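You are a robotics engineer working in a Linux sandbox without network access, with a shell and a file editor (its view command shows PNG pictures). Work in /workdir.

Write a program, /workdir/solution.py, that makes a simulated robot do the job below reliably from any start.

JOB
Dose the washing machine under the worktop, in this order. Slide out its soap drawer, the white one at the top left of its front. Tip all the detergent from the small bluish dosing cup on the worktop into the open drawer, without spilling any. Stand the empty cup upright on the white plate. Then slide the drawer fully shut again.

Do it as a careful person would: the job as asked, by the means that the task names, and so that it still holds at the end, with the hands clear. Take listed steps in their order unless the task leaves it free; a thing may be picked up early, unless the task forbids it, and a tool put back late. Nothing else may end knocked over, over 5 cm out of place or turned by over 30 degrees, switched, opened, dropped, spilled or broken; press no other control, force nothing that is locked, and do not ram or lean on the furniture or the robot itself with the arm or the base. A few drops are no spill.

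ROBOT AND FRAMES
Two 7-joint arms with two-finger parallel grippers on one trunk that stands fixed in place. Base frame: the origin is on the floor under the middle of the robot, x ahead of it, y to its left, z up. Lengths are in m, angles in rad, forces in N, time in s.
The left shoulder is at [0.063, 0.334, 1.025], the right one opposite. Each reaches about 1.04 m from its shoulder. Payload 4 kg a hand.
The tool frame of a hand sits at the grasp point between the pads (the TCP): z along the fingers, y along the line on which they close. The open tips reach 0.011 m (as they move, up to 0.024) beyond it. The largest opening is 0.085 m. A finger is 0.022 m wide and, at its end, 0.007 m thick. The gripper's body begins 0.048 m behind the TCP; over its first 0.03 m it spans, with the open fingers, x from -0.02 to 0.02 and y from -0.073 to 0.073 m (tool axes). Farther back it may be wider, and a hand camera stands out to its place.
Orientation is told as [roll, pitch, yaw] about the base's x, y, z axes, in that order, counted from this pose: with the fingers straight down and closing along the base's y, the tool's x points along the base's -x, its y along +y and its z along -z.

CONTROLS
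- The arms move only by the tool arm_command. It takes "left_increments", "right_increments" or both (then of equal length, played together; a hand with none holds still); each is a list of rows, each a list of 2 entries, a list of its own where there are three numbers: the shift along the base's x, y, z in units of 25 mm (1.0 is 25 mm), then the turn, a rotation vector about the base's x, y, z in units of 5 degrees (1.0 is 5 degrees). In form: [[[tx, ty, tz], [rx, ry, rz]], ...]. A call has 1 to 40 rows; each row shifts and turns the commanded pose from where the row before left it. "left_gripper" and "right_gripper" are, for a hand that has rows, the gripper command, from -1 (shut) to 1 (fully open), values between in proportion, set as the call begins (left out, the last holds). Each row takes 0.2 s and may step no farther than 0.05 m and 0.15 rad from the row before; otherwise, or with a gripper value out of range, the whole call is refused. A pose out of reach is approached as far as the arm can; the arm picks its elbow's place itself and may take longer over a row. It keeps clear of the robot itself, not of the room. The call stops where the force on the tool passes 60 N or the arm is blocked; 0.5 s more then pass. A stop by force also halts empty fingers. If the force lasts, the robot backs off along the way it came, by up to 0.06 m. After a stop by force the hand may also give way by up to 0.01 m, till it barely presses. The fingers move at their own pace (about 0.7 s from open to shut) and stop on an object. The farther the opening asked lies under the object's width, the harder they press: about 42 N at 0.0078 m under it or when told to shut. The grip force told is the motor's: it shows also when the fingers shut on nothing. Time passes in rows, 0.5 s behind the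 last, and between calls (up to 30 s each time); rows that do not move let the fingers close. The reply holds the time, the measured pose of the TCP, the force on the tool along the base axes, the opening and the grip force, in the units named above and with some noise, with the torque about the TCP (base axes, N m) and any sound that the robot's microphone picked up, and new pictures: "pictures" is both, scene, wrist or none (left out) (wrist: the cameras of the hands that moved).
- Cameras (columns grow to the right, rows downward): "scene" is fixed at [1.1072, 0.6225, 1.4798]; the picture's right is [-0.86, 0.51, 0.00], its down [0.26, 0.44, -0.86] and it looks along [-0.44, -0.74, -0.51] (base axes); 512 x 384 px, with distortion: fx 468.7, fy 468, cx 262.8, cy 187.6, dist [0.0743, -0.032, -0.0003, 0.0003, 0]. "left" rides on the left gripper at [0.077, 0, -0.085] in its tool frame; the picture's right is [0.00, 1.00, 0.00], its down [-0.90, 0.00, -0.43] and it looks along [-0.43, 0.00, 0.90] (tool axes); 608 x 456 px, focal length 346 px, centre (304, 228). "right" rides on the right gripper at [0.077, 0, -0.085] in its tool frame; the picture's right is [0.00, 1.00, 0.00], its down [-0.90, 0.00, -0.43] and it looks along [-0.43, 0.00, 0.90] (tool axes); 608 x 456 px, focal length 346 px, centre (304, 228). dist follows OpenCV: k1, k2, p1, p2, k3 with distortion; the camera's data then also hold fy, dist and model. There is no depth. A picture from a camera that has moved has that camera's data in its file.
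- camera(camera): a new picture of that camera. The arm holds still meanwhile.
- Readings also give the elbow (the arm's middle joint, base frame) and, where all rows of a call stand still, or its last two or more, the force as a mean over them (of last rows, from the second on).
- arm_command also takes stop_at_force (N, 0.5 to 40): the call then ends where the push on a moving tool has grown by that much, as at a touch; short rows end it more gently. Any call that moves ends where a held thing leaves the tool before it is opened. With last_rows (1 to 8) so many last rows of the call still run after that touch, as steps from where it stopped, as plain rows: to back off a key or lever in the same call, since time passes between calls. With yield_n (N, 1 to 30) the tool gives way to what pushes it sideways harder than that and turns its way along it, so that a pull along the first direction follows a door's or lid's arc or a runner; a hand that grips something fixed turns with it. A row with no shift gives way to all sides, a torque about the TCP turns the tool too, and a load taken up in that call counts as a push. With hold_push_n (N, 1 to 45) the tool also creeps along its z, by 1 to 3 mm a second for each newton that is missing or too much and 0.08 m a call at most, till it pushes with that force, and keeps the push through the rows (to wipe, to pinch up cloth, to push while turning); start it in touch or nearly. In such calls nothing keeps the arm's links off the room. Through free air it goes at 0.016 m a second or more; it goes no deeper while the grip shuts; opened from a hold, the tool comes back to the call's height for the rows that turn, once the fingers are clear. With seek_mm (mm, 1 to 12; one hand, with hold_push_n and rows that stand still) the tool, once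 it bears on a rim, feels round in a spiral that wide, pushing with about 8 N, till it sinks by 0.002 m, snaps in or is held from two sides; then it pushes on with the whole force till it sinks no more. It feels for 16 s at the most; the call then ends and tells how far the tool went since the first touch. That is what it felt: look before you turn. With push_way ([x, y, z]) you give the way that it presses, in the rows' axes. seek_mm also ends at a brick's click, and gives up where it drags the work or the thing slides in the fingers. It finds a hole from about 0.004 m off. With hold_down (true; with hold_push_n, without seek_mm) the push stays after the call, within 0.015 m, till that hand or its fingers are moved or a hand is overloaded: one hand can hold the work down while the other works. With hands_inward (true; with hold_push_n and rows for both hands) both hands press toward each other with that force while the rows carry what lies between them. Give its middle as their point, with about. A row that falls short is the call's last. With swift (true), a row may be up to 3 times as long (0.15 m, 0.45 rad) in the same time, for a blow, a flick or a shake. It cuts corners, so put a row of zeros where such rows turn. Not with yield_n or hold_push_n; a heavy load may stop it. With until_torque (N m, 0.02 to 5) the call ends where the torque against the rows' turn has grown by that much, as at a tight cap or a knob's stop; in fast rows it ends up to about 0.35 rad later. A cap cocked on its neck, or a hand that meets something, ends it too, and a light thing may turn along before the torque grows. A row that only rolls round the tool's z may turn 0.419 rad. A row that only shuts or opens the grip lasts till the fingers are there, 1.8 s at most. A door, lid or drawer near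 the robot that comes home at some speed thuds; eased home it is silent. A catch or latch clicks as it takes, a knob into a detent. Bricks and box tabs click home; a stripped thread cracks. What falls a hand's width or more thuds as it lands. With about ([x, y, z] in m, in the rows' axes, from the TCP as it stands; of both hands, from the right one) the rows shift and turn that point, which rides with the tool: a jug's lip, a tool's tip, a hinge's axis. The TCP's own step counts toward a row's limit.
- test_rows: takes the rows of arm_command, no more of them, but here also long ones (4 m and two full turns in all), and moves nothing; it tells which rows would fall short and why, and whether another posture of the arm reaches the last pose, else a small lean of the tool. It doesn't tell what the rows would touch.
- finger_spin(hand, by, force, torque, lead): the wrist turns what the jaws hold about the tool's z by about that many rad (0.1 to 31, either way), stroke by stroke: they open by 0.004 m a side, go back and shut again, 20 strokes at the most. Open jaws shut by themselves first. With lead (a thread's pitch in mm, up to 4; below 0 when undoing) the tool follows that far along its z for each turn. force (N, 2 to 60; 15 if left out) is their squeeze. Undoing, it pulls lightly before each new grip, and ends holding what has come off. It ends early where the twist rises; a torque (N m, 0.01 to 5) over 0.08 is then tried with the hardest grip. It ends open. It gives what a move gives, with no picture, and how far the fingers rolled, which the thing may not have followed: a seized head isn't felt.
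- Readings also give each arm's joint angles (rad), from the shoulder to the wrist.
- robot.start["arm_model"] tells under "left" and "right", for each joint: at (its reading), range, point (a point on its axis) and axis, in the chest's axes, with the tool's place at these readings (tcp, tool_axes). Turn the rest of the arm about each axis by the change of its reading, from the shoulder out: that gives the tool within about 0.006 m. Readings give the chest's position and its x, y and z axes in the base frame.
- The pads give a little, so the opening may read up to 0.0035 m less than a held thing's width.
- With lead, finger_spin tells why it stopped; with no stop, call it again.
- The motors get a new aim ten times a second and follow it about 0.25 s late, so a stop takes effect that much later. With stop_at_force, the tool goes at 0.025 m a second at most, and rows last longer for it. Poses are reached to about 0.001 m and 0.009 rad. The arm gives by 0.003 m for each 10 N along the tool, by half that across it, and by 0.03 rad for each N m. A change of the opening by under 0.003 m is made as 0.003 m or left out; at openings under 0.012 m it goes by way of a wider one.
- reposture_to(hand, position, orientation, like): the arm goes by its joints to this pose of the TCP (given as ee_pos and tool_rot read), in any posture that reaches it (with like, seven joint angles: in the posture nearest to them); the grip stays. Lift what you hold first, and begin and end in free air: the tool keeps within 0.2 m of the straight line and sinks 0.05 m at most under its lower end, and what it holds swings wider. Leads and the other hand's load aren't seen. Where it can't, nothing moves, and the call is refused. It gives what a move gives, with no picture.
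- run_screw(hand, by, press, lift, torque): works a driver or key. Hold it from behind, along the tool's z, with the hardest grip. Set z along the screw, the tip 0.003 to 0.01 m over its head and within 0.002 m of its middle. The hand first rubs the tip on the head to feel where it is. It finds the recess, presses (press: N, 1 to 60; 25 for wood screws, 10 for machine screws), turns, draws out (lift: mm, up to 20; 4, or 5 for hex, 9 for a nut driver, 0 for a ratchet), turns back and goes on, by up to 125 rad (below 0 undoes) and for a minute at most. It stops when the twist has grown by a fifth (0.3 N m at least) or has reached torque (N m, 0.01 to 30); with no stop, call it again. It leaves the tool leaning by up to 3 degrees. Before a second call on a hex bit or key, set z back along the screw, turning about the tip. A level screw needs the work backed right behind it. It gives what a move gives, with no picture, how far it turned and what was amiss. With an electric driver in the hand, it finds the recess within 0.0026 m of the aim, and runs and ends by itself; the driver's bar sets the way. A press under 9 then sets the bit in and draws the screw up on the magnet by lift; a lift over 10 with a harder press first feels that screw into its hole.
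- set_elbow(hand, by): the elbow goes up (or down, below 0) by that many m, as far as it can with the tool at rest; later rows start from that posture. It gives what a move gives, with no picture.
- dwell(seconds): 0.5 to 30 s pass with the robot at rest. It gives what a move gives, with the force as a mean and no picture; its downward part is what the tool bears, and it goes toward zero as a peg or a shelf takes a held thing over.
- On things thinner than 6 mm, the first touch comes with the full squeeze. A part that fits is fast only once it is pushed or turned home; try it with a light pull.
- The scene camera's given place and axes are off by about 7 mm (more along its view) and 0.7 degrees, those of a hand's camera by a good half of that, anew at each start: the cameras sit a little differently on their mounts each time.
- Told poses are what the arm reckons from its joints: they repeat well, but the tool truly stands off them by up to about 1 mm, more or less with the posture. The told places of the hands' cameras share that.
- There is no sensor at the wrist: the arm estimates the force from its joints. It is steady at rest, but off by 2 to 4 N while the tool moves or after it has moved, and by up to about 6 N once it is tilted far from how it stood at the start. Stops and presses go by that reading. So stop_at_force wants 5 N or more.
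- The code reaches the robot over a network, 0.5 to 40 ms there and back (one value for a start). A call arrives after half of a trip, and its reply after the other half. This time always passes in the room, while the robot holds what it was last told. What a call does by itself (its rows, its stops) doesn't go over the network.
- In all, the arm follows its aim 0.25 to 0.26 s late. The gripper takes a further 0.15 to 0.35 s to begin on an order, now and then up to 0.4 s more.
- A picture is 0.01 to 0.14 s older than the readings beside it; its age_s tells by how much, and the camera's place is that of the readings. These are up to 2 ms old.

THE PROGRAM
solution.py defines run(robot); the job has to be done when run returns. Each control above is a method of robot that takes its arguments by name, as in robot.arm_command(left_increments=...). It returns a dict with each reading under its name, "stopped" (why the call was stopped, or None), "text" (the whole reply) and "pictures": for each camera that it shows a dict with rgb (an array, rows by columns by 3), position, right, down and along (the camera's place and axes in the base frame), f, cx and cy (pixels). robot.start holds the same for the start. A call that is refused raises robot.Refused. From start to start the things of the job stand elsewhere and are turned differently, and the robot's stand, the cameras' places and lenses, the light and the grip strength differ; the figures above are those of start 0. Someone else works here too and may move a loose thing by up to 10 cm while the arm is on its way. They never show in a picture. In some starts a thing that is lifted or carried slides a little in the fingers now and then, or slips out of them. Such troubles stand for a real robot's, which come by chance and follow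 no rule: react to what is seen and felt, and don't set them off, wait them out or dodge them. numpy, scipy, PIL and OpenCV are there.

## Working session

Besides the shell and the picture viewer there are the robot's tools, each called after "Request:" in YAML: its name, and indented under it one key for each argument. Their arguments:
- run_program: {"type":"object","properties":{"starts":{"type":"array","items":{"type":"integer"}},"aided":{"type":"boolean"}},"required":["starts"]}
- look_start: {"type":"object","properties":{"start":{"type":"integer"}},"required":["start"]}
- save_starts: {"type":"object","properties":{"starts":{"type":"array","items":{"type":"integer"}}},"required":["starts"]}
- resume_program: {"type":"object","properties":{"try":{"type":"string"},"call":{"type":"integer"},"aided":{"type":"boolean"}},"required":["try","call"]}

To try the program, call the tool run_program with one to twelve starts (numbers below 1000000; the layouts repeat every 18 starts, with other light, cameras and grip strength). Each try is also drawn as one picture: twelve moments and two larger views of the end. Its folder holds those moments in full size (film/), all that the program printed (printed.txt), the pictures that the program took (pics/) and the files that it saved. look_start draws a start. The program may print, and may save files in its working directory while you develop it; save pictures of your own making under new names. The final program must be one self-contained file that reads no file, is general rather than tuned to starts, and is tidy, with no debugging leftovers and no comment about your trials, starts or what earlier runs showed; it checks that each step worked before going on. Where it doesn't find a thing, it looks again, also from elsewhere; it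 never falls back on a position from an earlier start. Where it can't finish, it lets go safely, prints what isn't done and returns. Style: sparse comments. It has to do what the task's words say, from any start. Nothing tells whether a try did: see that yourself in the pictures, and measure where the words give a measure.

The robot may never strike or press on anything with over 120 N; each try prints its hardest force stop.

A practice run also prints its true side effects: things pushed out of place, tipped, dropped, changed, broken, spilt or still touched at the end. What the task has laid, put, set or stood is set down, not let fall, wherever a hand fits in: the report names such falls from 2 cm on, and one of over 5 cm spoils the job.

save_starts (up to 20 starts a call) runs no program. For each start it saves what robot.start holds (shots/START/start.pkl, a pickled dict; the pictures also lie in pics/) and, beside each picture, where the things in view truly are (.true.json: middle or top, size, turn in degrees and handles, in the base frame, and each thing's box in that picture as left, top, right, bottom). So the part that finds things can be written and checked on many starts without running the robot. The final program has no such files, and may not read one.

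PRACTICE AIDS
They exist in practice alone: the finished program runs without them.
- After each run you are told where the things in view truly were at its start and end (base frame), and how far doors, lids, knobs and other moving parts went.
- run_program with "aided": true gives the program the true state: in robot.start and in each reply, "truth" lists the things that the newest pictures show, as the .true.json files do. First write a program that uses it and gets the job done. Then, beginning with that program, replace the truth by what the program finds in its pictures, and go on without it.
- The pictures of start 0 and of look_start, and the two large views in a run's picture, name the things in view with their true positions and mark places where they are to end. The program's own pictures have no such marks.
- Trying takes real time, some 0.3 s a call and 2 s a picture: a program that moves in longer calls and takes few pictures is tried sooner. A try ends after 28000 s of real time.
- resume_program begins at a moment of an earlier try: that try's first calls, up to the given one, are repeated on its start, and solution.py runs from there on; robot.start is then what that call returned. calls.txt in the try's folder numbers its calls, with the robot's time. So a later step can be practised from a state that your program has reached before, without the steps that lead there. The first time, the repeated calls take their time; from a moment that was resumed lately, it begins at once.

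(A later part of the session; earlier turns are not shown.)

```bash
cd /workdir && cat src/c_plan.py src/e_job.py
```

```text
def handle_grasp(yaw, pitch, roll, y):
    """Pose that pinches the handle from above and below, and the opening at which it bites."""
    T = aim(yaw, pitch, roll)
    along, up = T[:3, 2], T[:3, 1] * np.sign(T[2, 1])
    corner = FACE - 0.002 - 0.007 * up[0]
    gap = np.cos(pitch) * (HANDLE_THICK + (corner + 0.002) * np.tan(pitch) / np.cos(yaw))
    tip = np.array([corner - 0.011 * abs(np.sin(yaw)), y, HANDLE_Z + HANDLE_THICK / 2])
    return shift(tip - tip_reach(gap) * along - gap / 2 * up) @ T, gap


def finger_lead(T, gap):
    """How far the foremost corner of the fingers lies beyond the TCP along x."""
    return np.abs(T[0, :3]) @ [0.011, gap / 2 + 0.007, tip_reach(gap)]


def cup_grasp(spot, yaw, pitch):
    return shift(spot + GRASP_H * Z) @ aim(yaw, pitch) @ shift(-0.004 * Z)


def hover(grasp):
    """Behind and above a cup grasp, with the fingers higher than the cup."""
    back = np.array([*grasp[:2, 2], 0])
    return shift(-0.085 * back / np.linalg.norm(back) + 0.075 * Z) @ grasp


def pour_poses(upright, held, side, opening, tilts):
    """Tool poses that tip the cup toward `side` with its lip over the middle of the compartment."""
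    toward = np.array([np.cos(side), np.sin(side), 0])
    lip_at = np.array([(BAY_FRONT - opening) / 2, BAY_Y, 0]) - POUR_LEAD * toward
    R = Rotation.from_rotvec(np.outer(tilts, np.cross(Z, toward))).as_matrix()
    foot = upright[:3, :3] @ held[:3, 3]
    lip = foot + CUP_H * Z + CUP_RIM * toward
    balls = hand_balls(2 * CUP_RIM)[:15]
    parts = np.vstack([balls[:, :3] @ upright[:3, :3].T, foot + CUP_FOOT * toward]) - lip
    under = (np.r_[balls[:, 3], 0.006] - R[:, 2] @ parts.T).max(1)
    T = np.tile(np.eye(4), (len(tilts), 1, 1))
    T[:, :3, :3] = R @ upright[:3, :3]
    T[:, :3, 3] = lip_at - R @ lip
    T[:, 2, 3] += DRAWER_TOP + 0.014 + np.maximum.accumulate(np.maximum(under, 0.02)[::-1])[::-1]
    return T


def viewpoint(eye, target, roll):
    """Tool pose that puts the hand's camera at `eye`, looking at `target`."""
    d = np.subtract(target, eye)
    camera = shift(eye) @ aim(np.arctan2(d[1], d[0]), np.arctan2(-d[2], np.hypot(d[0], d[1])), roll)
    return camera @ turn(Y, 0.445) @ shift(-0.077, 0, 0.085)


def heading(T):
    return np.arctan2(T[1, 2], T[0, 2])


def wrap(angle):
    return (angle + np.pi) % (2 * np.pi) - np.pi


class Plan:
    """A chain of chosen moves for one arm, with the posture and pose it ends in."""

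    def __init__(self, **facts):
        self.__dict__.update(facts)

    def then(self, **facts):
        return Plan(**{**self.__dict__, **facts})


def best(plans, count, kind=lambda plan: 0, each=None):
    """The cheapest plans, with at most `each` of one kind."""
    seen, kept = {}, []
    for plan in sorted(plans, key=lambda p: p.cost):
        seen[kind(plan)] = seen.get(kind(plan), 0) + 1
        if np.isfinite(plan.cost) and seen[kind(plan)] <= (each or count):
            kept.append(plan)
    return kept[:count]


POUR_LEAD = 0.012
FULL_TILT = 120 * DEG
CARRY_Z = TOP + GRASP_H + 0.06


class Job:
    def __init__(self, robot):
        self.robot, self.now = robot, robot.start
        self.arms = {name: Arm(robot.start, name) for name in ('left', 'right')}
        self.kitchen = None
        self.cup = self.plate = None    # foot of each, in the kitchen frame
        self.opening = 0.0
        self.held = None                # (hand, cup's pose in the tool frame)
        self.todo = ['open the drawer', 'pour the detergent', 'stand the cup on the plate', 'shut the drawer']

    # Readings and plain moves; poses are in the kitchen frame.

    def joints(self, hand):
        return np.array(self.now[hand + '_joint angles'])

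    def gap(self, hand):
        return self.now[hand + '_finger_gap']

    def force(self, hand):
        return self.kitchen[:3, :3].T @ self.now[hand + '_ft_force']

    def pose(self, hand):
        T = shift(self.now[hand + '_ee_pos'])
        T[:3, :3] = Rotation.from_euler('xyz', self.now[hand + '_tool_rot']).as_matrix()
        return np.linalg.inv(self.kitchen) @ T @ DOWN

    def rows(self, poses):
        poses = self.kitchen @ np.asarray(poses)
        shifts = np.diff(poses[:, :3, 3], axis=0) / 0.025
        return np.stack([shifts, rotvec(poses[:-1], poses[1:]) / (5 * DEG)], 1).tolist()

    def play(self, hand, poses, **options):
        """Run through the poses from the first of them; tells whether a stop ended the move."""
        rows = self.rows(poses)
        for k in range(0, len(rows), 40):
            self.now = self.robot.arm_command(**{hand + '_increments': rows[k:k + 40]}, **options)
            if self.held and self.gap(self.held[0]) < 2 * CUP_FOOT - 0.001:
                self.held = None
                raise Lost('the cup slipped out of the fingers')
            if self.now['stopped']:
                return True
        return False

    def move(self, hand, goal, speed=0.12, spin=None):
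        """A smooth straight move through free air."""
        start = self.pose(hand)
        spin = rotvec(start, goal) if spin is None else spin
        length = max(np.linalg.norm(goal[:3, 3] - start[:3, 3]), 0.25 * np.linalg.norm(spin))
        t = np.linspace(0, 1, int(1.5 * length / (0.2 * speed)) + 3)
        self.play(hand, between(start, goal, t * t * (3 - 2 * t), spin))
        self.expect(hand, goal)

    def expect(self, hand, goal):
        here = self.pose(hand)
        if np.linalg.norm(here[:3, 3] - goal[:3, 3]) > 0.008 or np.linalg.norm(rotvec(here, goal)) > 0.06:
            raise Failed(f'the {hand} hand did not get where it was sent ({self.now["stopped"]})')

    def slide(self, hand, by, step, **options):
        """A shift from the commanded pose, for moves in contact."""
        parts = np.linspace(0, 1, int(np.linalg.norm(by) / step) + 2)
        return self.play(hand, [shift(part * np.asarray(by)) for part in parts], **options)

    def grip(self, hand, gap):
        self.now = self.robot.arm_command(**{hand + '_increments': [[[0, 0, 0], [0, 0, 0]]],
                                             hand + '_gripper': 2 * gap / WIDE - 1})

    # Planning.

    def space(self, hand, *, cup=True, drawer=True, transit=False, **hand_state):
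        boxes = [*ROOM]
        if drawer and self.opening > 0.005:
            boxes.append([FACE - self.opening, 0.1, -0.105, 0.105, 0.728, DRAWER_TOP])
        if drawer:
            boxes.append([-0.002 - self.opening, 0.1, -0.06, 0.06, 0.742, 0.765])
        if transit:
            boxes.append([0.02, 0.7, -3, 3, 0, TOP + CUP_H])
        for spot, r, top in [(self.plate, PLATE_R, PLATE_RIM), (cup and self.cup, CUP_RIM + 0.015, TOP + 0.08)]:
            if isinstance(spot, np.ndarray):
                boxes += [[spot[0] - a, spot[0] + a, spot[1] - b, spot[1] + b, 0, top]
                          for a, b in r * np.array([[1, 0.55], [0.55, 1], [0.8, 0.8]])]
        other = self.arms[OTHER[hand]]
        rods = [(other.shoulder - 0.3 * Z, other.shoulder + 0.3 * Z, 0.08)]
        if transit:
            T, joints, _ = other.forward(self.joints(other.name)[None])
            chain = [other.shoulder, joints[0, 3], joints[0, 5], T[0, :3, 3]]
            rods += [(a, b, 0.09) for a, b in zip(chain, chain[1:])]
        return Space(self.arms[hand], self.kitchen, np.array(boxes), rods, **hand_state)

    def begin(self, hand, options, tries=12):
        """Plans that start at the `pose` of each option, one for every posture that reaches it."""
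        near = self.joints(hand)
        index, postures = self.arms[hand].postures(self.kitchen @ np.array([o['pose'] for o in options]),
                                                   near, tries)
        strain = self.space(hand, gap=options[0].get('gap', WIDE)).strain(postures) if len(index) else []
        return [Plan(**options[i], hand=hand, q=q, first=q, sweep=[q], entry=options[i]['pose']).then(
            cost=options[i]['cost'] + s + 0.08 * np.abs(q - near) @ JOINT_WEIGHT)
            for i, q, s in zip(index, postures, strain) if np.isfinite(s)]

    def extend(self, plans, space, options):
        """Carry each plan on along each of the paths that `options` gives for it."""
        tries = [(plan, option) for plan in plans for option in options(plan)]
        if not tries:
            return []
        q, strain = space.trace(np.array([plan.q for plan, _ in tries]),
                                self.kitchen @ np.array([option['path'] for _, option in tries]))
        return [plan.then(**option).then(q=q[k], sweep=plan.sweep + [q[k]], pose=option['path'][-1],
                                         cost=plan.cost + strain[k] + option.get('cost', 0))
                for k, (plan, option) in enumerate(tries) if np.isfinite(strain[k])]

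    def here(self, hand, **facts):
        q = self.joints(hand)
        return [Plan(hand=hand, q=q, first=q, sweep=[q], pose=self.pose(hand), cost=0, **facts)]

    def pull_plans(self, hand):
        options = []
        for yaw, pitch, roll, y in itertools.product([0, 15, -15, 30, -30, 42, -42, 54, -54], [0, 10, 18, 24],
                                                     [90, -90], [0, 0.03, -0.03]):
            grasp, bite = handle_grasp(yaw * DEG, pitch * DEG, roll * DEG, y)
            options.append(dict(pose=shift(-0.07, 0, 0.02) @ grasp, grasp=grasp, bite=bite, gap=0.05,
                                cost=(bite - 0.02) ** 2 * 5e3 + (yaw / 70) ** 2 + 8 * abs(y)))

        def paths(plan):
            out = shift(-PULL - 0.03, 0, 0) @ plan.grasp
            yield dict(path=np.concatenate([[shift(-0.04 * X) @ plan.grasp, plan.grasp],
                                            line(plan.grasp, out, 5), line(out, shift(0.1 * Z) @ out, 2)]))
        return self.extend(self.begin(hand, options), self.space(hand, drawer=False, gap=0.05, pads=False), paths)

    def push_plans(self, hand):
        options = []
        for yaw, pitch, roll, y in itertools.product([0, 20, -20, 38, -38, 52, -52], [15, 28, 40],
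                                                     [0, 90, -90, 180], [0, 0.04, -0.04]):
            T = aim(yaw * DEG, pitch * DEG, roll * DEG)
            home = shift(FACE - finger_lead(T, 0), y, 0.797 - tip_reach(0) * T[2, 2]) @ T
            options.append(dict(pose=shift(-self.opening - 0.035, 0, 0.08) @ home, home=home, gap=0,
                                cost=(yaw / 45) ** 2 + (pitch / 50) ** 2 + 8 * abs(y)))

        def paths(plan):
            low = shift(-0.08 * Z) @ plan.pose
            yield dict(path=np.concatenate([line(plan.pose, low, 2), line(low, plan.home, 5),
                                            [shift(-0.06 * X) @ plan.home]]))
        return self.extend(self.begin(hand, options), self.space(hand, drawer=False, gap=0, pads=False), paths)

    def bearing(self, hand, spot):
        d = spot[:2] - apply(np.linalg.inv(self.kitchen), self.arms[hand].shoulder)[:2]
        return np.arctan2(d[1], d[0])

    def grasp_plans(self, hand):
        options = []
        yaws = [*range(-120, 121, 15), self.bearing(hand, self.cup) / DEG]
        for yaw, pitch in itertools.product(yaws, [22, 28, 36, 46]):
            grasp = cup_grasp(self.cup, yaw * DEG, pitch * DEG)
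            options.append(dict(pose=hover(grasp), grasp=grasp, pitch=pitch * DEG, cost=abs(pitch - 26) / 60,
                                held=np.linalg.inv(grasp) @ shift(self.cup)))
        return best(self.descend(self.begin(hand, options)), 60, lambda p: id(p.grasp), 3)

    def descend(self, plans):
        def paths(plan):
            up = shift((CARRY_Z - plan.grasp[2, 3]) * Z) @ plan.grasp
            yield dict(path=np.concatenate([line(plan.pose, plan.grasp, 3), line(plan.grasp, up, 2)]))
        return self.extend(plans, self.space(plans[0].hand, cup=False), paths) if plans else []

    def carries(self, plan, spot, span=150):
        """Level ways for the held cup to above a spot, ending with the hand turned in different ways."""
        for yaw in np.r_[np.arange(-120, 121, 15) * DEG, self.bearing(plan.hand, spot)]:
            spin = wrap(yaw - heading(plan.pose))
            if abs(spin) < span * DEG:
                end = turn(Z, spin) @ plan.pose
                end[:3, 3] = *(spot[:2] - (end[:3, :3] @ plan.held[:3, 3])[:2]), CARRY_Z
                yield line(plan.pose, end, 10, spin * Z), spin

    def pour_plans(self, plans):
        if not plans:
            return []
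        space = self.space(plans[0].hand, cup=False, gap=2 * CUP_RIM, held=plans[0].held)
        bay = np.array([(BAY_FRONT - self.opening) / 2, BAY_Y])

        def carries(plan):
            for path, spin in self.carries(plan, bay):
                yield dict(path=path, over_bay=path[-1], cost=0.15 * abs(spin))

        def pours(plan):
            for side in np.array([90, -90, 68, -68, 45, -45, 110, -110]) * DEG:
                toward = heading(plan.pose) + side
                path = pour_poses(plan.pose, plan.held, toward, self.opening, np.linspace(0, FULL_TILT, 10))
                yield dict(path=np.concatenate([line(plan.pose, path[0], 3), path[1:]]), toward=toward,
                           cost=0.6 * abs(abs(side) - 80 * DEG) + 15 * (path[-1, 2, 3] - 0.9), poised=plan.q)
        plans = best(self.extend(plans, space, carries), 150, lambda p: id(p.first), 5)
        plans = best(self.extend(plans, space, pours), 60, lambda p: id(p.first), 4)
        return [plan.then(q=plan.poised, pose=plan.over_bay) for plan in plans]

    def place_plans(self, plans, spot):
        if not plans:
            return []

        def paths(plan):
            away = self.bearing(plan.hand, spot)
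            for short in [0, 0.009, 0.018]:
                for path, spin in self.carries(plan, spot - short * np.array([np.cos(away), np.sin(away), 0])):
                    if short and abs(wrap(heading(path[-1]) - away)) > 1e-3:
                        continue
                    down = shift((spot[2] + 0.003 - (path[-1] @ plan.held)[2, 3]) * Z) @ path[-1]
                    yield dict(path=np.concatenate([path, line(path[-1], down, 2), line(down, hover(down), 3)]),
                               over_spot=path[-1], cost=0.15 * abs(spin) + 60 * short)
        return best(self.extend(plans, self.space(plans[0].hand, cup=False), paths), 20, lambda p: id(p.first), 1)
```

```bash
cd /workdir && cat src/f_steps.py dev/log_shim.py dev/truth_shim.py dev/geo.py dev/mont.py
```

```text
    # Getting about.

    def travel(self, hand, goal, pose=None):
        """Go to a posture by the joints; False if no free way is found."""
        arm = self.arms[hand]
        corners = self.space(hand, transit=True, gap=self.gap(hand)).route(self.joints(hand), goal)
        if corners is None:
            return False
        for corner in corners:
            start = self.joints(hand)
            pieces = int((np.abs(corner - start) * [1, 1, 1, 1, 1, 1, 0.4]).max() / 0.7) + 1
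            for q in np.linspace(start, corner, pieces + 1)[1:]:
                last = pose is not None and np.allclose(q, goal)
                T = (self.kitchen @ pose if last else arm.forward(q[None])[0][0]) @ DOWN
                try:
                    self.now = self.robot.reposture_to(
                        hand=hand, position=T[:3, 3].tolist(), like=q.tolist(),
                        orientation=Rotation.from_matrix(T[:3, :3]).as_euler('xyz').tolist())
                except self.robot.Refused:
                    return False
                if self.now['stopped']:
                    raise Failed(f'the {hand} arm was stopped on its way: {self.now["stopped"]}')
                if np.abs(self.joints(hand) - q).max() > 0.6:
                    return False
        return True

    def make_room(self, plan):
        """Swing the idle arm away from where the plan takes the other."""
        hand = OTHER[plan.hand]
        arm, space, now = self.arms[hand], self.space(hand, transit=True), self.joints(hand)
        busy, busy_radii, _ = self.space(plan.hand).balls(np.array(plan.sweep))
        rests = np.array([now] + [[swing, lean, 0, 1.6, 0, 1.5 - lean, np.clip(now[6], -2.5, 2.5)]
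                                  for swing in np.arange(-2.6, 2.7, 0.2) for lean in (0, -0.25)])
        balls, radii, _ = space.balls(rests)
        apart = np.linalg.norm(balls[:, :, None, None] - busy, axis=-1) - radii[:, None, None] - busy_radii
        cost = (12 * np.maximum(0.25 - apart.min((1, 2, 3)), 0) + 0.3 * np.abs(rests - now) @ JOINT_WEIGHT
                + 0.4 * (np.arange(len(rests)) > 0))
        cost[1:][space.clearance(rests[1:]) < 0.035] = np.inf
        for k in np.argsort(cost)[:6]:
            if k == 0 or (np.isfinite(cost[k]) and self.travel(hand, rests[k])):
                return

    def enter(self, plans, what):
        """Bring a hand to the start of the best plan that it can get to."""
        for plan in best(plans, 8, lambda p: id(p.first), 1):
            self.make_room(plan)
            if abs(self.gap(plan.hand) - getattr(plan, 'gap', WIDE)) > 0.004:
                self.grip(plan.hand, getattr(plan, 'gap', WIDE))
            if self.travel(plan.hand, plan.first, plan.entry):
                return plan
        raise Failed(f'found no way to {what}')

    def look_at(self, target, eyes, hands, toward=None):
        """Aim a hand's camera at the target from one of the given places; gives the hand."""
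        options = [dict(pose=viewpoint(eye, target, roll * DEG), cost=0.1 * k)
                   for k, eye in enumerate(eyes) for roll in range(0, 360, 30)]
        plans = [plan for hand in hands for plan in self.begin(hand, options, 8)
                 if self.space(hand, transit=True).clearance(plan.q[None])[0] > 0.0]
        for plan in plans:
            plan.cost += 0.2 * np.abs(plan.q - self.joints(plan.hand)) @ JOINT_WEIGHT
            if toward is not None:
                plan.cost += 0.2 * np.abs(plan.q - toward) @ JOINT_WEIGHT
        return self.enter(plans, 'a place to look from').hand

    # The job.

    def open_drawer(self):
        plans = best([p for hand in self.arms for p in self.pull_plans(hand)], 1)
        if not plans:
            raise Failed('the drawer is out of reach')
        self.make_room(plans[0])
        self.refine_kitchen(self.look_at((FACE, -0.05, 0.77), DRAWER_VIEWS, [plans[0].hand], plans[0].first))
        tried = []
        for _ in range(3):
            plan = self.enter([p for hand in self.arms for p in self.pull_plans(hand)
                               if p.bite not in tried], 'the drawer')
            tried.append(plan.bite)
            if self.pull(plan):
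                return
            self.shut_drawer()
        raise Failed('the handle does not stay in the fingers')

    def pull(self, plan):
        hand = plan.hand
        self.refine_kitchen(hand)
        self.grip(hand, plan.bite + 0.018)
        self.move(hand, shift(-0.035 * X) @ plan.grasp)
        self.move(hand, shift(-0.011 * X) @ plan.grasp, 0.06)
        if not self.slide(hand, 0.026 * X, 0.0012, stop_at_force=7):
            raise Failed('felt no drawer front where it was seen')
        touch = self.pose(hand)
        error = touch[0, 3] + finger_lead(touch, self.gap(hand)) - FACE
        self.note('touch', error)
        if abs(error) > 0.012:
            self.slide(hand, -0.05 * X, 0.01)
            return False
        self.kitchen = self.kitchen @ shift(error * X)
        self.play(hand, line(self.pose(hand), plan.grasp, 2, None) if False else [self.pose(hand), plan.grasp])
        self.grip(hand, 0)
        start = self.pose(hand)[0, 3]
        gripping = lambda: plan.bite - 0.012 < self.gap(hand) < plan.bite + 0.01
        for length in [0.02, 0.05, 0.055, 0.055]:
            if not gripping() or self.slide(hand, -length * X, 0.008):
                break
            self.opening = start - self.pose(hand)[0, 3]
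        done = gripping() and self.opening > PULL - 0.01
        self.grip(hand, plan.bite + 0.02)
        self.slide(hand, -0.032 * X, 0.01)
        self.move(hand, shift(0.1 * Z) @ self.pose(hand))
        return done

    def cup_plans(self, hands, full):
        plans = []
        for hand in hands:
            grasps = self.grasp_plans(hand)
            plans += self.place_plans(self.pour_plans(grasps) if full else grasps, self.plate)
        return plans

    def pick_cup(self, full):
        for _ in range(5):
            plan = self.enter(self.cup_plans(self.arms, full), 'the cup')
            hand, planned = plan.hand, self.cup
            if not self.see_cup(hand) or np.linalg.norm(self.cup - planned) > 0.03:
                continue
            near = lambda: between(hover(grasp()), grasp(), [0.45])[0]
            grasp = lambda: shift(self.cup - planned) @ plan.grasp
            self.move(hand, near())
            seen = self.cup
            if not self.see_cup(hand) or np.linalg.norm(self.cup - seen) > 0.012:
                self.move(hand, plan.entry)
                continue
            self.move(hand, grasp(), 0.07)
            self.grip(hand, CUP_SQUEEZE)
            if 2 * CUP_FOOT < self.gap(hand) < 2 * CUP_RIM + 0.004:
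                self.held = hand, plan.held
                self.move(hand, shift((CARRY_Z - grasp()[2, 3]) * Z) @ grasp(), 0.06)
                return
            self.grip(hand, WIDE)
            self.move(hand, plan.entry)
        raise Failed('could not take hold of the cup')

    def pour(self):
        hand, held = self.held
        pours = self.pour_plans(self.here(hand, held=held))
        plans = self.place_plans(pours, self.plate) or pours
        if not plans:
            raise Failed('cannot bring the cup over the drawer')
        plan = plans[0]
        self.move(hand, plan.over_bay, 0.09, wrap(heading(plan.over_bay) - heading(self.pose(hand))) * Z)
        tilts = np.r_[0, 1, 3:24:3, 24:96:1.5, 96:121:3] * DEG
        path = pour_poses(plan.over_bay, held, plan.toward, self.opening, tilts)
        self.move(hand, path[0], 0.07)
        self.note('test', self.robot.test_rows(**{hand + '_increments': self.rows(path[::3])})['text'])
        for k in range(0, len(path) - 1, 10):
            self.play(hand, path[k:k + 11]); self.snap(hand)
        self.expect(hand, path[-1])
        for k in range(3):
            self.now = self.robot.dwell(seconds=1.5); self.snap(hand)
        self.play(hand, np.r_[path[::-3], path[:1]])
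        self.move(hand, plan.over_bay)
        self.snap(hand)

    def place_cup(self):
        hand, held = self.held
        self.see_plate(hand)
        plans = self.place_plans(self.here(hand, held=held), self.plate)
        if not plans:
            raise Failed('cannot reach the plate')
        over = plans[0].over_spot
        self.move(hand, over, 0.12, wrap(heading(over) - heading(self.pose(hand))) * Z)
        self.see_plate(hand)
        self.move(hand, shift((self.plate[2] + 0.014 - (over @ held)[2, 3]) * Z) @ over, 0.08)
        if not self.slide(hand, -0.026 * Z, 0.001, stop_at_force=6):
            raise Failed('felt no plate under the cup')
        self.cup = (self.pose(hand) @ held)[:3, 3]
        self.note('down', self.cup)
        self.held = None
        self.grip(hand, WIDE)
        self.move(hand, hover(self.pose(hand)), 0.08)
        self.snap(hand)

    def shut_drawer(self):
        plan = self.enter([p for hand in self.arms for p in self.push_plans(hand)], 'the drawer front')
        hand = plan.hand
        self.snap(hand)
        self.move(hand, shift(-0.08 * Z) @ plan.entry)
        self.move(hand, shift(-0.012 * X) @ plan.home, 0.05)
        stopped = self.slide(hand, 0.024 * X, 0.001, stop_at_force=10)
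        short = plan.home[0, 3] - self.pose(hand)[0, 3]
        self.note('short', short)
        self.slide(hand, -0.06 * X, 0.012)
        self.snap(hand)
        if not stopped or short > 0.004:
            raise Failed('the drawer does not go home')
        self.opening = 0.0

    def do(self):
        self.survey()
        self.open_drawer()
        self.todo.pop(0)
        self.pick_cup(True)
        self.pour()
        self.todo.pop(0)
        self.place_cup()
        self.todo.pop(0)
        self.shut_drawer()
        self.todo.pop(0)


DRAWER_VIEWS = [(-0.26, y, z) for z in (0.95, 1.03) for y in (-0.05, 0.05, -0.15)] + [(-0.2, -0.05, 1.05), (-0.2, -0.2, 1.0), (-0.2, 0.1, 1.0)]
CUP_SQUEEZE = 0.046


def run(robot):
    job = Job(robot)
    try:
        job.do()
    except (Failed, robot.Refused) as trouble:
        print(f'Stopped: {trouble}. Not done: {", ".join(job.todo)}.')


# ---- practice logging ----
import pickle as _pk
class _Log:
    def __init__(s, r): s.r = r; s.start = r.start; s.Refused = r.Refused; s.n = 0; s.rec = []; s.now = r.start; s.job = None
    def __getattr__(s, name):
        def call(**a):
            s.n += 1
            try: d = getattr(s.r, name)(**a)
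            except s.r.Refused as e:
                print(s.n, name, 'REFUSED', e); raise
            if 't' in d and name != 'test_rows':
                s.now = d
                h = a.get('hand') or ('left' if 'left_increments' in a else 'right' if 'right_increments' in a else None) or s.h
                s.h = h
                extra = [l for l in d['text'].split('\n') if not l.startswith(('t:', 'left_', 'right_', 'chest')) and 'joints allow' not in l]
                j = s.job; j.now = d; P = j.pose(h) if j.kitchen is not None else np.eye(4)
                print(s.n, name[:5], h[0], 't', d['t'], 'p', P[:3, 3].round(4), 'F', j.force(h).round(1), 'gap', d[h + '_finger_gap'], d[h + '_gripper_force'], 'q', np.round(d[h + '_joint angles'], 2),
                      ('like', np.abs(np.array(a['like']) - d[h + '_joint angles']).max().round(2)) if 'like' in a else '', *extra)
            for c, p in (d.get('pictures') or {}).items():
                import sys as _s
                fr = _s._getframe(1); tags = []
                while fr: tags.append(fr.f_code.co_name); fr = fr.f_back
                p = dict(p); p['rgb'] = cv2.imencode('.png', p['rgb'])[1]
                j = s.job
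                s.rec.append(dict(n=s.n, cam=c, pic=p, truth=d.get('truth'), now={k: v for k, v in s.now.items() if k not in ('pictures', 'truth')}, tags=tags, kitchen=j.kitchen, opening=j.opening, held=j.held, cup=j.cup, plate=j.plate))
            return d
        return call
_run = run
_Job = Job
class Job(_Job):
    def __init__(s, robot): super().__init__(robot); robot.job = s
    def note(s, *a): print('  #', *a)
def run(robot):
    np.set_printoptions(suppress=True, linewidth=200, legacy='1.25')
    L = _Log(robot)
    try: _run(L)
    finally: _pk.dump(L.rec, open('rec.pkl', 'wb'))


_J2 = Job
class Job(_J2):
    def tr(s, d, name):
        return next((t for t in d['truth'] if name == t['name'].split()[-1]), None)
    def survey(s):
        t = s.tr(s.robot.start, 'drawer'); a = -np.array(t['axis']); th = np.round(np.arctan2(a[1], a[0]) / (np.pi / 4)) * np.pi / 4
        s.kitchen = shift(*t['handles'][0][:2], 0) @ turn(Z, th); s.upd(s.robot.start)
    def upd(s, d):
        f = lambda t, z: np.r_[apply(np.linalg.inv(s.kitchen), np.array(t['centre']))[:2], z]
        t = s.tr(d, 'cup')
        if t and not s.held: s.cup = f(t, TOP if t['foot_top_z'][0] < 0.904 else PLATE_WELL)
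        if t: print('  cup', f(t, t['centre'][2]).round(4), {k: v for k, v in t.items() if k not in ('name', 'centre', 'size', 'box', 'yaw')})
        t = s.tr(d, 'plate')
        if t: s.plate = f(t, PLATE_WELL)
    def snap(s, hand): s.upd(s.robot.camera(camera=hand))
    def refine_kitchen(s, hand): s.robot.camera(camera=hand)
    def see_cup(s, hand): s.snap(hand); s.upd(s.robot.camera(camera='scene')); return True
    def see_plate(s, hand): s.snap(hand); s.upd(s.robot.camera(camera='scene')); return True
import numpy as np, pickle, json, cv2
from PIL import Image, ImageDraw
def truths(s):
    T={}
    for c in ['scene','left','right']:
        for t in json.load(open(f'/workdir/shots/{s}/pics/000_{c}.true.json'))['things']: T.setdefault(t['name'],t)
    return T
def mframe(s):
    t=truths(s%18)['washing machine soap drawer']; a=-np.array(t['axis']); th=np.round(np.arctan2(a[1],a[0])/(np.pi/4))*np.pi/4
    o=np.array(t['handles'][0]); o[2]=0
    return o,np.array([[np.cos(th),-np.sin(th),0],[np.sin(th),np.cos(th),0],[0,0,1]])
def loadpic(f):
    c=json.load(open(f[:-4]+'.json')); c={k:(np.array(v) if isinstance(v,list) else v) for k,v in c.items()}
    c['rgb']=np.array(Image.open(f).convert('RGB')); return c
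def proj(c,P):
    d=np.asarray(P,float)-c['position']; z=d@c['along']; x=d@c['right']/z; y=d@c['down']/z
    if 'dist' in c:
        k1,k2,p1,p2,k3=c['dist']; r=x*x+y*y; g=1+k1*r+k2*r*r+k3*r**3
        x,y=x*g+2*p1*x*y+p2*(r+2*x*x),y*g+p1*(r+2*y*y)+2*p2*x*y
        z=np.where(r>1.2,-1,z)
    return np.stack([c['cx']+c['f']*x,c['cy']+c.get('fy',c['f'])*y],-1),z
def ray(c,px):
    px=np.asarray(px,float).reshape(-1,1,2); K=np.array([[c['f'],0,c['cx']],[0,c.get('fy',c['f']),c['cy']],[0,0,1]])
    n=cv2.undistortPoints(px,K,np.array(c.get('dist',np.zeros(5)),float))[:,0]
    return n[:,:1]*c['right']+n[:,1:]*c['down']+c['along']
def rectify(c,o,M,O,a,b,ra,rb,res,grid=0.05):
    A=np.arange(ra[0],ra[1],res*np.sign(ra[1]-ra[0])); B=np.arange(rb[0],rb[1],res*np.sign(rb[1]-rb[0]))
    P=(np.array(O)+A[None,:,None]*np.array(a)+B[:,None,None]*np.array(b))@M.T+o
    px,z=proj(c,P); px[z<0.02]=-10
    im=Image.fromarray(cv2.remap(c['rgb'],(px[...,0]-.5).astype('f4'),(px[...,1]-.5).astype('f4'),cv2.INTER_CUBIC))
    if grid:
        D=ImageDraw.Draw(im)
        ga=np.arange(np.ceil(min(ra)/grid),np.floor(max(ra)/grid)+1)*grid; gb=np.arange(np.ceil(min(rb)/grid),np.floor(max(rb)/grid)+1)*grid
        for g in ga:
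            x=abs(g-ra[0])/res; D.text((x-10,12),f'{g:.2f}',fill=(255,255,0))
            for h in gb: y=abs(h-rb[0])/res; D.line([x-2,y,x+2,y],fill=(255,0,0)); D.line([x,y-2,x,y+2],fill=(255,0,0))
        for h in gb: D.text((2,abs(h-rb[0])/res-5),f'{h:.2f}',fill=(255,255,0))
    return im
from scipy.spatial.transform import Rotation as Rot
def fixcam(c,x):
    A=np.column_stack([c['right'],c['down'],c['along']]); c=dict(c); c['position']=c['position']+A@x[:3]; A=A@Rot.from_rotvec(x[3:6]).as_matrix(); c['right'],c['down'],c['along']=A.T; return c
import sys
from PIL import Image,ImageDraw
def mont(files,out,cols,scale=1.0,labels=None):
    ims=[Image.open(f).convert('RGB') if isinstance(f,str) else f for f in files]
    w=int(max(i.width for i in ims)*scale);h=int(max(i.height for i in ims)*scale)
    rows=(len(ims)+cols-1)//cols
    M=Image.new('RGB',(w*cols,h*rows))
    for k,i in enumerate(ims):
        i=i.resize((int(i.width*scale),int(i.height*scale)),Image.LANCZOS)
        ImageDraw.Draw(i).text((3,3),str(labels[k] if labels else k),fill=(255,0,0))
        M.paste(i,((k%cols)*w,(k//cols)*h))
    M.save(out)
if __name__=='__main__':
    mont(sys.argv[4:],sys.argv[1],int(sys.argv[2]),float(sys.argv[3]),[f[-40:] for f in sys.argv[4:]])
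```

```bash
cd /workdir && ls runs/007_start11 runs/007_start11/pics | head -80; cut -c1-220 runs/007_start11/printed.txt | tail -70
```

```text
runs/007_start11:
calls.txt
film
film.png
pics
printed.txt
rec.pkl
solution.py

runs/007_start11/pics:
000_left.json
000_left.png
000_right.json
000_right.png
000_scene.json
000_scene.png
008_right.json
008_right.png
012_right.json
012_right.png
044_left.json
044_left.png
045_scene.json
045_scene.png
047_left.json
047_left.png
048_scene.json
048_scene.png
059_left.json
059_left.png
061_left.json
061_left.png
063_left.json
063_left.png
066_left.json
066_left.png
068_left.json
068_left.png
070_left.json
070_left.png
073_left.json
073_left.png
075_left.json
075_left.png
077_left.json
077_left.png
080_left.json
080_left.png
  cup [ 0.0877 -0.198   0.93  ] {'tilt': 0, 'foot_top_z': [0.9, 0.96]}
1 repos l t 3.9 p [-0.5522 -0.0305  1.1919] F [-0.6  2.5  0.5] gap 0.0853 0.1 q [ 0.01 -0.26  0.01  1.6   0.    1.75  2.5 ] ('like', 0.01)
2 repos r t 9.2 p [-0.0935 -0.2752  1.0768] F [-0.5 -0.8  2. ] gap 0.0853 0.1 q [ 0.7   0.41 -0.05  1.39  0.45  1.68  1.05] ('like', 0.03)
3 repos r t 14.4 p [-0.0925 -0.1734  0.983 ] F [ 0.8 -0.6  0.7] gap 0.0853 0.1 q [ 0.94  0.81 -0.07  1.36  0.9   1.65 -0.53] ('like', 0.02)
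4 repos r t 19.7 p [-0.1826 -0.0666  0.8667] F [ 1.1 -2.2  0.9] gap 0.0853 0.0 q [ 1.19  1.2  -0.06  1.34  1.33  1.59 -2.12] ('like', 0.05)
6 arm_c r t 22.2 p [-0.1824 -0.0666  0.8669] F [ 0.1 -2.1  0.4] gap 0.05 0.0 q [ 1.19  1.2  -0.05  1.34  1.33  1.59 -2.12] 
7 repos r t 26.1 p [-0.0759 -0.0066  0.7758] F [-1.3  0.1 -0.9] gap 0.0504 0.0 q [ 1.    1.4  -0.02  1.19  1.52  1.42 -1.01] ('like', 0.01)
9 arm_c r t 27.1 p [-0.076  -0.0066  0.7759] F [-1.3 -0.1 -0.8] gap 0.0452 0.1 q [ 1.    1.4  -0.02  1.19  1.52  1.42 -1.01] 
10 arm_c r t 28.4 p [-0.0407 -0.0065  0.7554] F [-0.9 -1.8  0.3] gap 0.0452 0.0 q [ 0.96  1.43  0.    1.19  1.56  1.37 -1.04] 
11 arm_c r t 29.7 p [-0.0174 -0.0065  0.7564] F [-0.8 -0.8 -1.2] gap 0.0452 0.0 q [ 0.92  1.42  0.02  1.22  1.59  1.33 -1.06] 
12 arm_c r t 34.0 p [-0.004  -0.0062  0.7563] F [-1.6 -0.1 -1.8] gap 0.0452 0.2 q [ 0.91  1.42  0.04  1.23  1.61  1.31 -1.07]  stopped in row 19 (right hand): the force on the tool changed by as much as was asked; the co
  # touch -0.00045935882003383943
13 arm_c r t 34.7 p [-0.0056 -0.0067  0.7554] F [ 0.6  0.8 -1.5] gap 0.0452 0.1 q [ 0.91  1.43  0.04  1.22  1.59  1.32 -1.06] 
14 arm_c r t 35.8 p [-0.006  -0.0066  0.7573] F [ 0.6 -1.3  1. ] gap 0.0268 23.7 q [ 0.92  1.43  0.04  1.21  1.59  1.33 -1.07] 
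15 arm_c r t 37.0 p [-0.0246 -0.0066  0.7573] F [ 3.1 -2.   2. ] gap 0.0268 23.8 q [ 0.94  1.44  0.03  1.2   1.57  1.36 -1.06] 
16 arm_c r t 38.9 p [-0.0753 -0.0066  0.7571] F [ 1.8 -0.4  1.3] gap 0.0268 23.5 q [ 1.02  1.45  0.    1.15  1.52  1.42 -1.03] 
17 arm_c r t 40.8 p [-0.1313 -0.0066  0.7571] F [ 2.3 -3.3  5.3] gap 0.0268 23.9 q [ 1.09  1.47 -0.03  1.07  1.45  1.49 -0.98] 
18 arm_c r t 42.7 p [-0.1864 -0.0066  0.757 ] F [ 2.6 -2.8  6. ] gap 0.0268 23.5 q [ 1.17  1.51 -0.05  0.97  1.4   1.57 -0.92] 
19 arm_c r t 44.2 p [-0.1866 -0.0066  0.7568] F [ 1.1 -2.2  0.6] gap 0.0472 0.1 q [ 1.17  1.51 -0.05  0.97  1.4   1.57 -0.92] 
20 arm_c r t 45.6 p [-0.219  -0.0064  0.7555] F [-0.4 -1.1 -1.7] gap 0.0472 0.1 q [ 1.21  1.52 -0.07  0.9   1.37  1.6  -0.87] 
21 arm_c r t 47.8 p [-0.2198 -0.0067  0.8556] F [ 0.7 -1.  -2.7] gap 0.0472 0.1 q [ 1.2   1.31 -0.08  1.05  1.37  1.62 -0.82] 
22 repos r t 57.1 p [-0.0313 -0.0368  1.0737] F [ 1.5 -1.6  0.3] gap 0.0472 0.0 q [ 0.79  0.75 -0.21  1.23  1.27  1.45 -0.52] ('like', 0.03)
23 repos r t 59.4 p [ 0.0797 -0.1964  1.3009] F [ 1.3  0.1 -1.6] gap 0.0472 0.0 q [ 0.36  0.19 -0.39  1.41  1.2   1.3  -0.24] ('like', 0.02)
24 repos r t 61.5 p [ 0.0283 -0.3958  1.4696] F [-0.2 -1.3 -1.3] gap 0.0472 0.1 q [-0.09 -0.37 -0.56  1.6   1.11  1.13  0.04] ('like', 0.01)
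25 repos r t 63.8 p [ 0.0557 -0.3796  1.6036] F [ 1.7 -2.3  0. ] gap 0.0472 0.1 q [-0.7  -0.38 -0.74  1.3   0.85  0.82 -0.46] ('like', 0.0)
26 repos r t 66.1 p [ 0.0616 -0.3668  1.7617] F [-0.9 -0.9 -0.3] gap 0.0472 0.1 q [-1.33 -0.4  -0.93  0.99  0.57  0.5  -0.96] ('like', 0.03)
27 repos r t 68.4 p [ 0.0427 -0.3441  1.8925] F [ 0.5 -3.3 -0.3] gap 0.0472 0.0 q [-1.94 -0.41 -1.13  0.69  0.34  0.2  -1.46] ('like', 0.01)
28 repos r t 72.3 p [-0.1396 -0.3488  1.8839] F [ 1.3 -2.5 -0.8] gap 0.0472 0.0 q [-1.73 -0.6  -1.15  0.72  1.46  0.73 -1.16] ('like', 0.7)
29 repos l t 74.8 p [-0.3496  0.0029  1.1291] F [-2.1  0.8 -0.6] gap 0.0853 0.0 q [ 0.08 -0.03 -0.16  1.68 -0.08  1.16  1.99] ('like', 0.05)
30 repos l t 77.2 p [-0.1725 -0.0421  1.077 ] F [ 0.4  3.6 -0.4] gap 0.0853 0.0 q [ 0.24  0.19 -0.25  1.75 -0.16  0.58  1.49] ('like', 0.02)
31 repos l t 79.5 p [-0.0542 -0.1232  1.0391] F [0.1 3.5 1.5] gap 0.0853 0.0 q [ 0.37  0.41 -0.35  1.84 -0.38 -0.01  1.13] ('like', 0.14)
32 repos l t 81.9 p [-0.0006 -0.1979  1.0103] F [0.1 5.9 0.9] gap 0.0853 0.1 q [ 0.52  0.63 -0.44  1.91 -0.33 -0.59  0.48] ('like', 0.01)
  cup [ 0.0881 -0.198   0.93  ] {'tilt': 0, 'foot_top_z': [0.9, 0.96]}
  cup [ 0.0881 -0.198   0.93  ] {'tilt': 0, 'foot_top_z': [0.9, 0.96]}
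35 arm_c l t 83.5 p [ 0.0369 -0.1979  0.9772] F [-0.4  3.5  2.3] gap 0.0853 0.1 q [ 0.54  0.75 -0.43  1.81 -0.3  -0.61  0.48] 
  cup [ 0.0881 -0.198   0.93  ] {'tilt': 0, 'foot_top_z': [0.9, 0.96]}
  cup [ 0.0881 -0.198   0.93  ] {'tilt': 0, 'foot_top_z': [0.9, 0.96]}
38 arm_c l t 85.8 p [ 0.0843 -0.1983  0.9349] F [1.1 3.3 1.6] gap 0.0853 0.0 q [ 0.58  0.89 -0.39  1.65 -0.28 -0.59  0.5 ] 
39 arm_c l t 87.7 p [ 0.0845 -0.1981  0.9359] F [1.1 2.8 3. ] gap 0.0524 23.5 q [ 0.58  0.89 -0.39  1.65 -0.28 -0.59  0.5 ] 
40 arm_c l t 90.0 p [ 0.084  -0.1986  0.9933] F [ 1.3  5.2 -2. ] gap 0.0524 23.0 q [ 0.6   0.78 -0.35  1.62 -0.36 -0.46  0.53] 
41 arm_c l t 95.7 p [-0.0703  0.0396  0.9936] F [ 0.4  2.4 -0.8] gap 0.0524 23.2 q [ 0.05  0.63 -0.47  2.03 -0.04 -0.64  0.31] 
42 arm_c l t 99.2 p [-0.0747 -0.0009  0.8767] F [0.1 5.6 1.6] gap 0.0524 22.6 q [ 0.2   0.91 -0.4   2.11 -0.07 -1.02  0.36] 
  # test every row is in reach
44 arm_c l t 101.7 p [-0.0757 -0.0088  0.8845] F [0.2 4.9 0.3] gap 0.0524 23.1 q [-0.08  0.88 -0.65  2.03  0.07 -0.62  0.07] 
  cup [-0.0717 -0.0113  0.879 ] {'tilt': 25, 'foot_top_z': [0.838, 0.92]}
46 arm_c l t 104.3 p [-0.0763 -0.0097  0.8854] F [-0.7  4.2  0.2] gap 0.0524 22.6 q [-0.25  0.96 -0.83  1.96  0.16 -0.4  -0.07] 
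  cup [-0.0724 -0.0134  0.88  ] {'tilt': 40, 'foot_top_z': [0.836, 0.924]}
48 arm_c l t 106.8 p [-0.0761 -0.008   0.8832] F [-0.1  3.8  1.3] gap 0.0524 22.9 q [-0.39  1.11 -1.    1.87  0.19 -0.19 -0.16] 
  cup [-0.0724 -0.0134  0.879 ] {'tilt': 55, 'foot_top_z': [0.835, 0.923]}
50 arm_c l t 109.4 p [-0.0756 -0.0037  0.8796] F [0.4 3.7 0.7] gap 0.0524 23.1 q [-0.48  1.27 -1.14  1.76  0.18  0.02 -0.2 ] 
  cup [-0.0717 -0.0099  0.877 ] {'tilt': 70, 'foot_top_z': [0.836, 0.917]}
52 arm_c l t 112.0 p [-0.0748  0.0023  0.8866] F [-0.7  4.   0.8] gap 0.0524 22.9 q [-0.54  1.4  -1.24  1.66  0.11  0.22 -0.24] 
  cup [-0.0717 -0.0042  0.885 ] {'tilt': 85, 'foot_top_z': [0.85, 0.919]}
54 arm_c l t 114.5 p [-0.0737  0.0132  0.8939] F [0.5 4.5 0.4] gap 0.0524 22.5 q [-0.56  1.54 -1.31  1.51 -0.01  0.44 -0.3 ] 
  cup [-0.071   0.0064  0.894 ] {'tilt': 105, 'foot_top_z': [0.855, 0.933]}
56 arm_c l t 116.1 p [-0.0726  0.0223  0.8967] F [0.2 6.6 2. ] gap 0.0524 22.7 q [-0.57  1.65 -1.35  1.42 -0.11  0.57 -0.37] 
  cup [-0.0695  0.0163  0.899 ] {'tilt': 120, 'foot_top_z': [0.856, 0.942]}
58 dwell l t 118.1 p [-0.0726  0.0221  0.8966] F [0.1 6.5 2. ] gap 0.0524 23.1 q [-0.57  1.65 -1.35  1.42 -0.11  0.57 -0.37] 
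  cup [-0.0695  0.0148  0.899 ] {'tilt': 120, 'foot_top_z': [0.856, 0.942]}
60 dwell l t 120.2 p [-0.0726  0.0221  0.8966] F [0.1 6.5 2. ] gap 0.0524 22.7 q [-0.57  1.65 -1.35  1.42 -0.11  0.57 -0.37] 
  cup [-0.0695  0.0148  0.899 ] {'tilt': 120, 'foot_top_z': [0.856, 0.942]}
62 dwell l t 122.3 p [-0.0726  0.0221  0.8966] F [0.1 6.5 2.1] gap 0.0524 22.8 q [-0.57  1.65 -1.35  1.42 -0.11  0.57 -0.37] 
  cup [-0.0695  0.0148  0.899 ] {'tilt': 120, 'foot_top_z': [0.856, 0.942]}
64 arm_command REFUSED row 1 steps farther than a row can; nothing moved
Stopped: row 1 steps farther than a row can; nothing moved. Not done: pour the detergent, stand the cup on the plate, shut the drawer.
```

```bash
cd /workdir/runs/007_start11/pics && python3 /workdir/dev/mont.py /workdir/view/a.png 4 0.7 044_left.png 047_left.png 059_left.png 061_left.png 063_left.png 066_left.png 068_left.png 070_left.png 073_left.png 075_left.png 077_left.png 080_left.png
```

```text
(no output)
```

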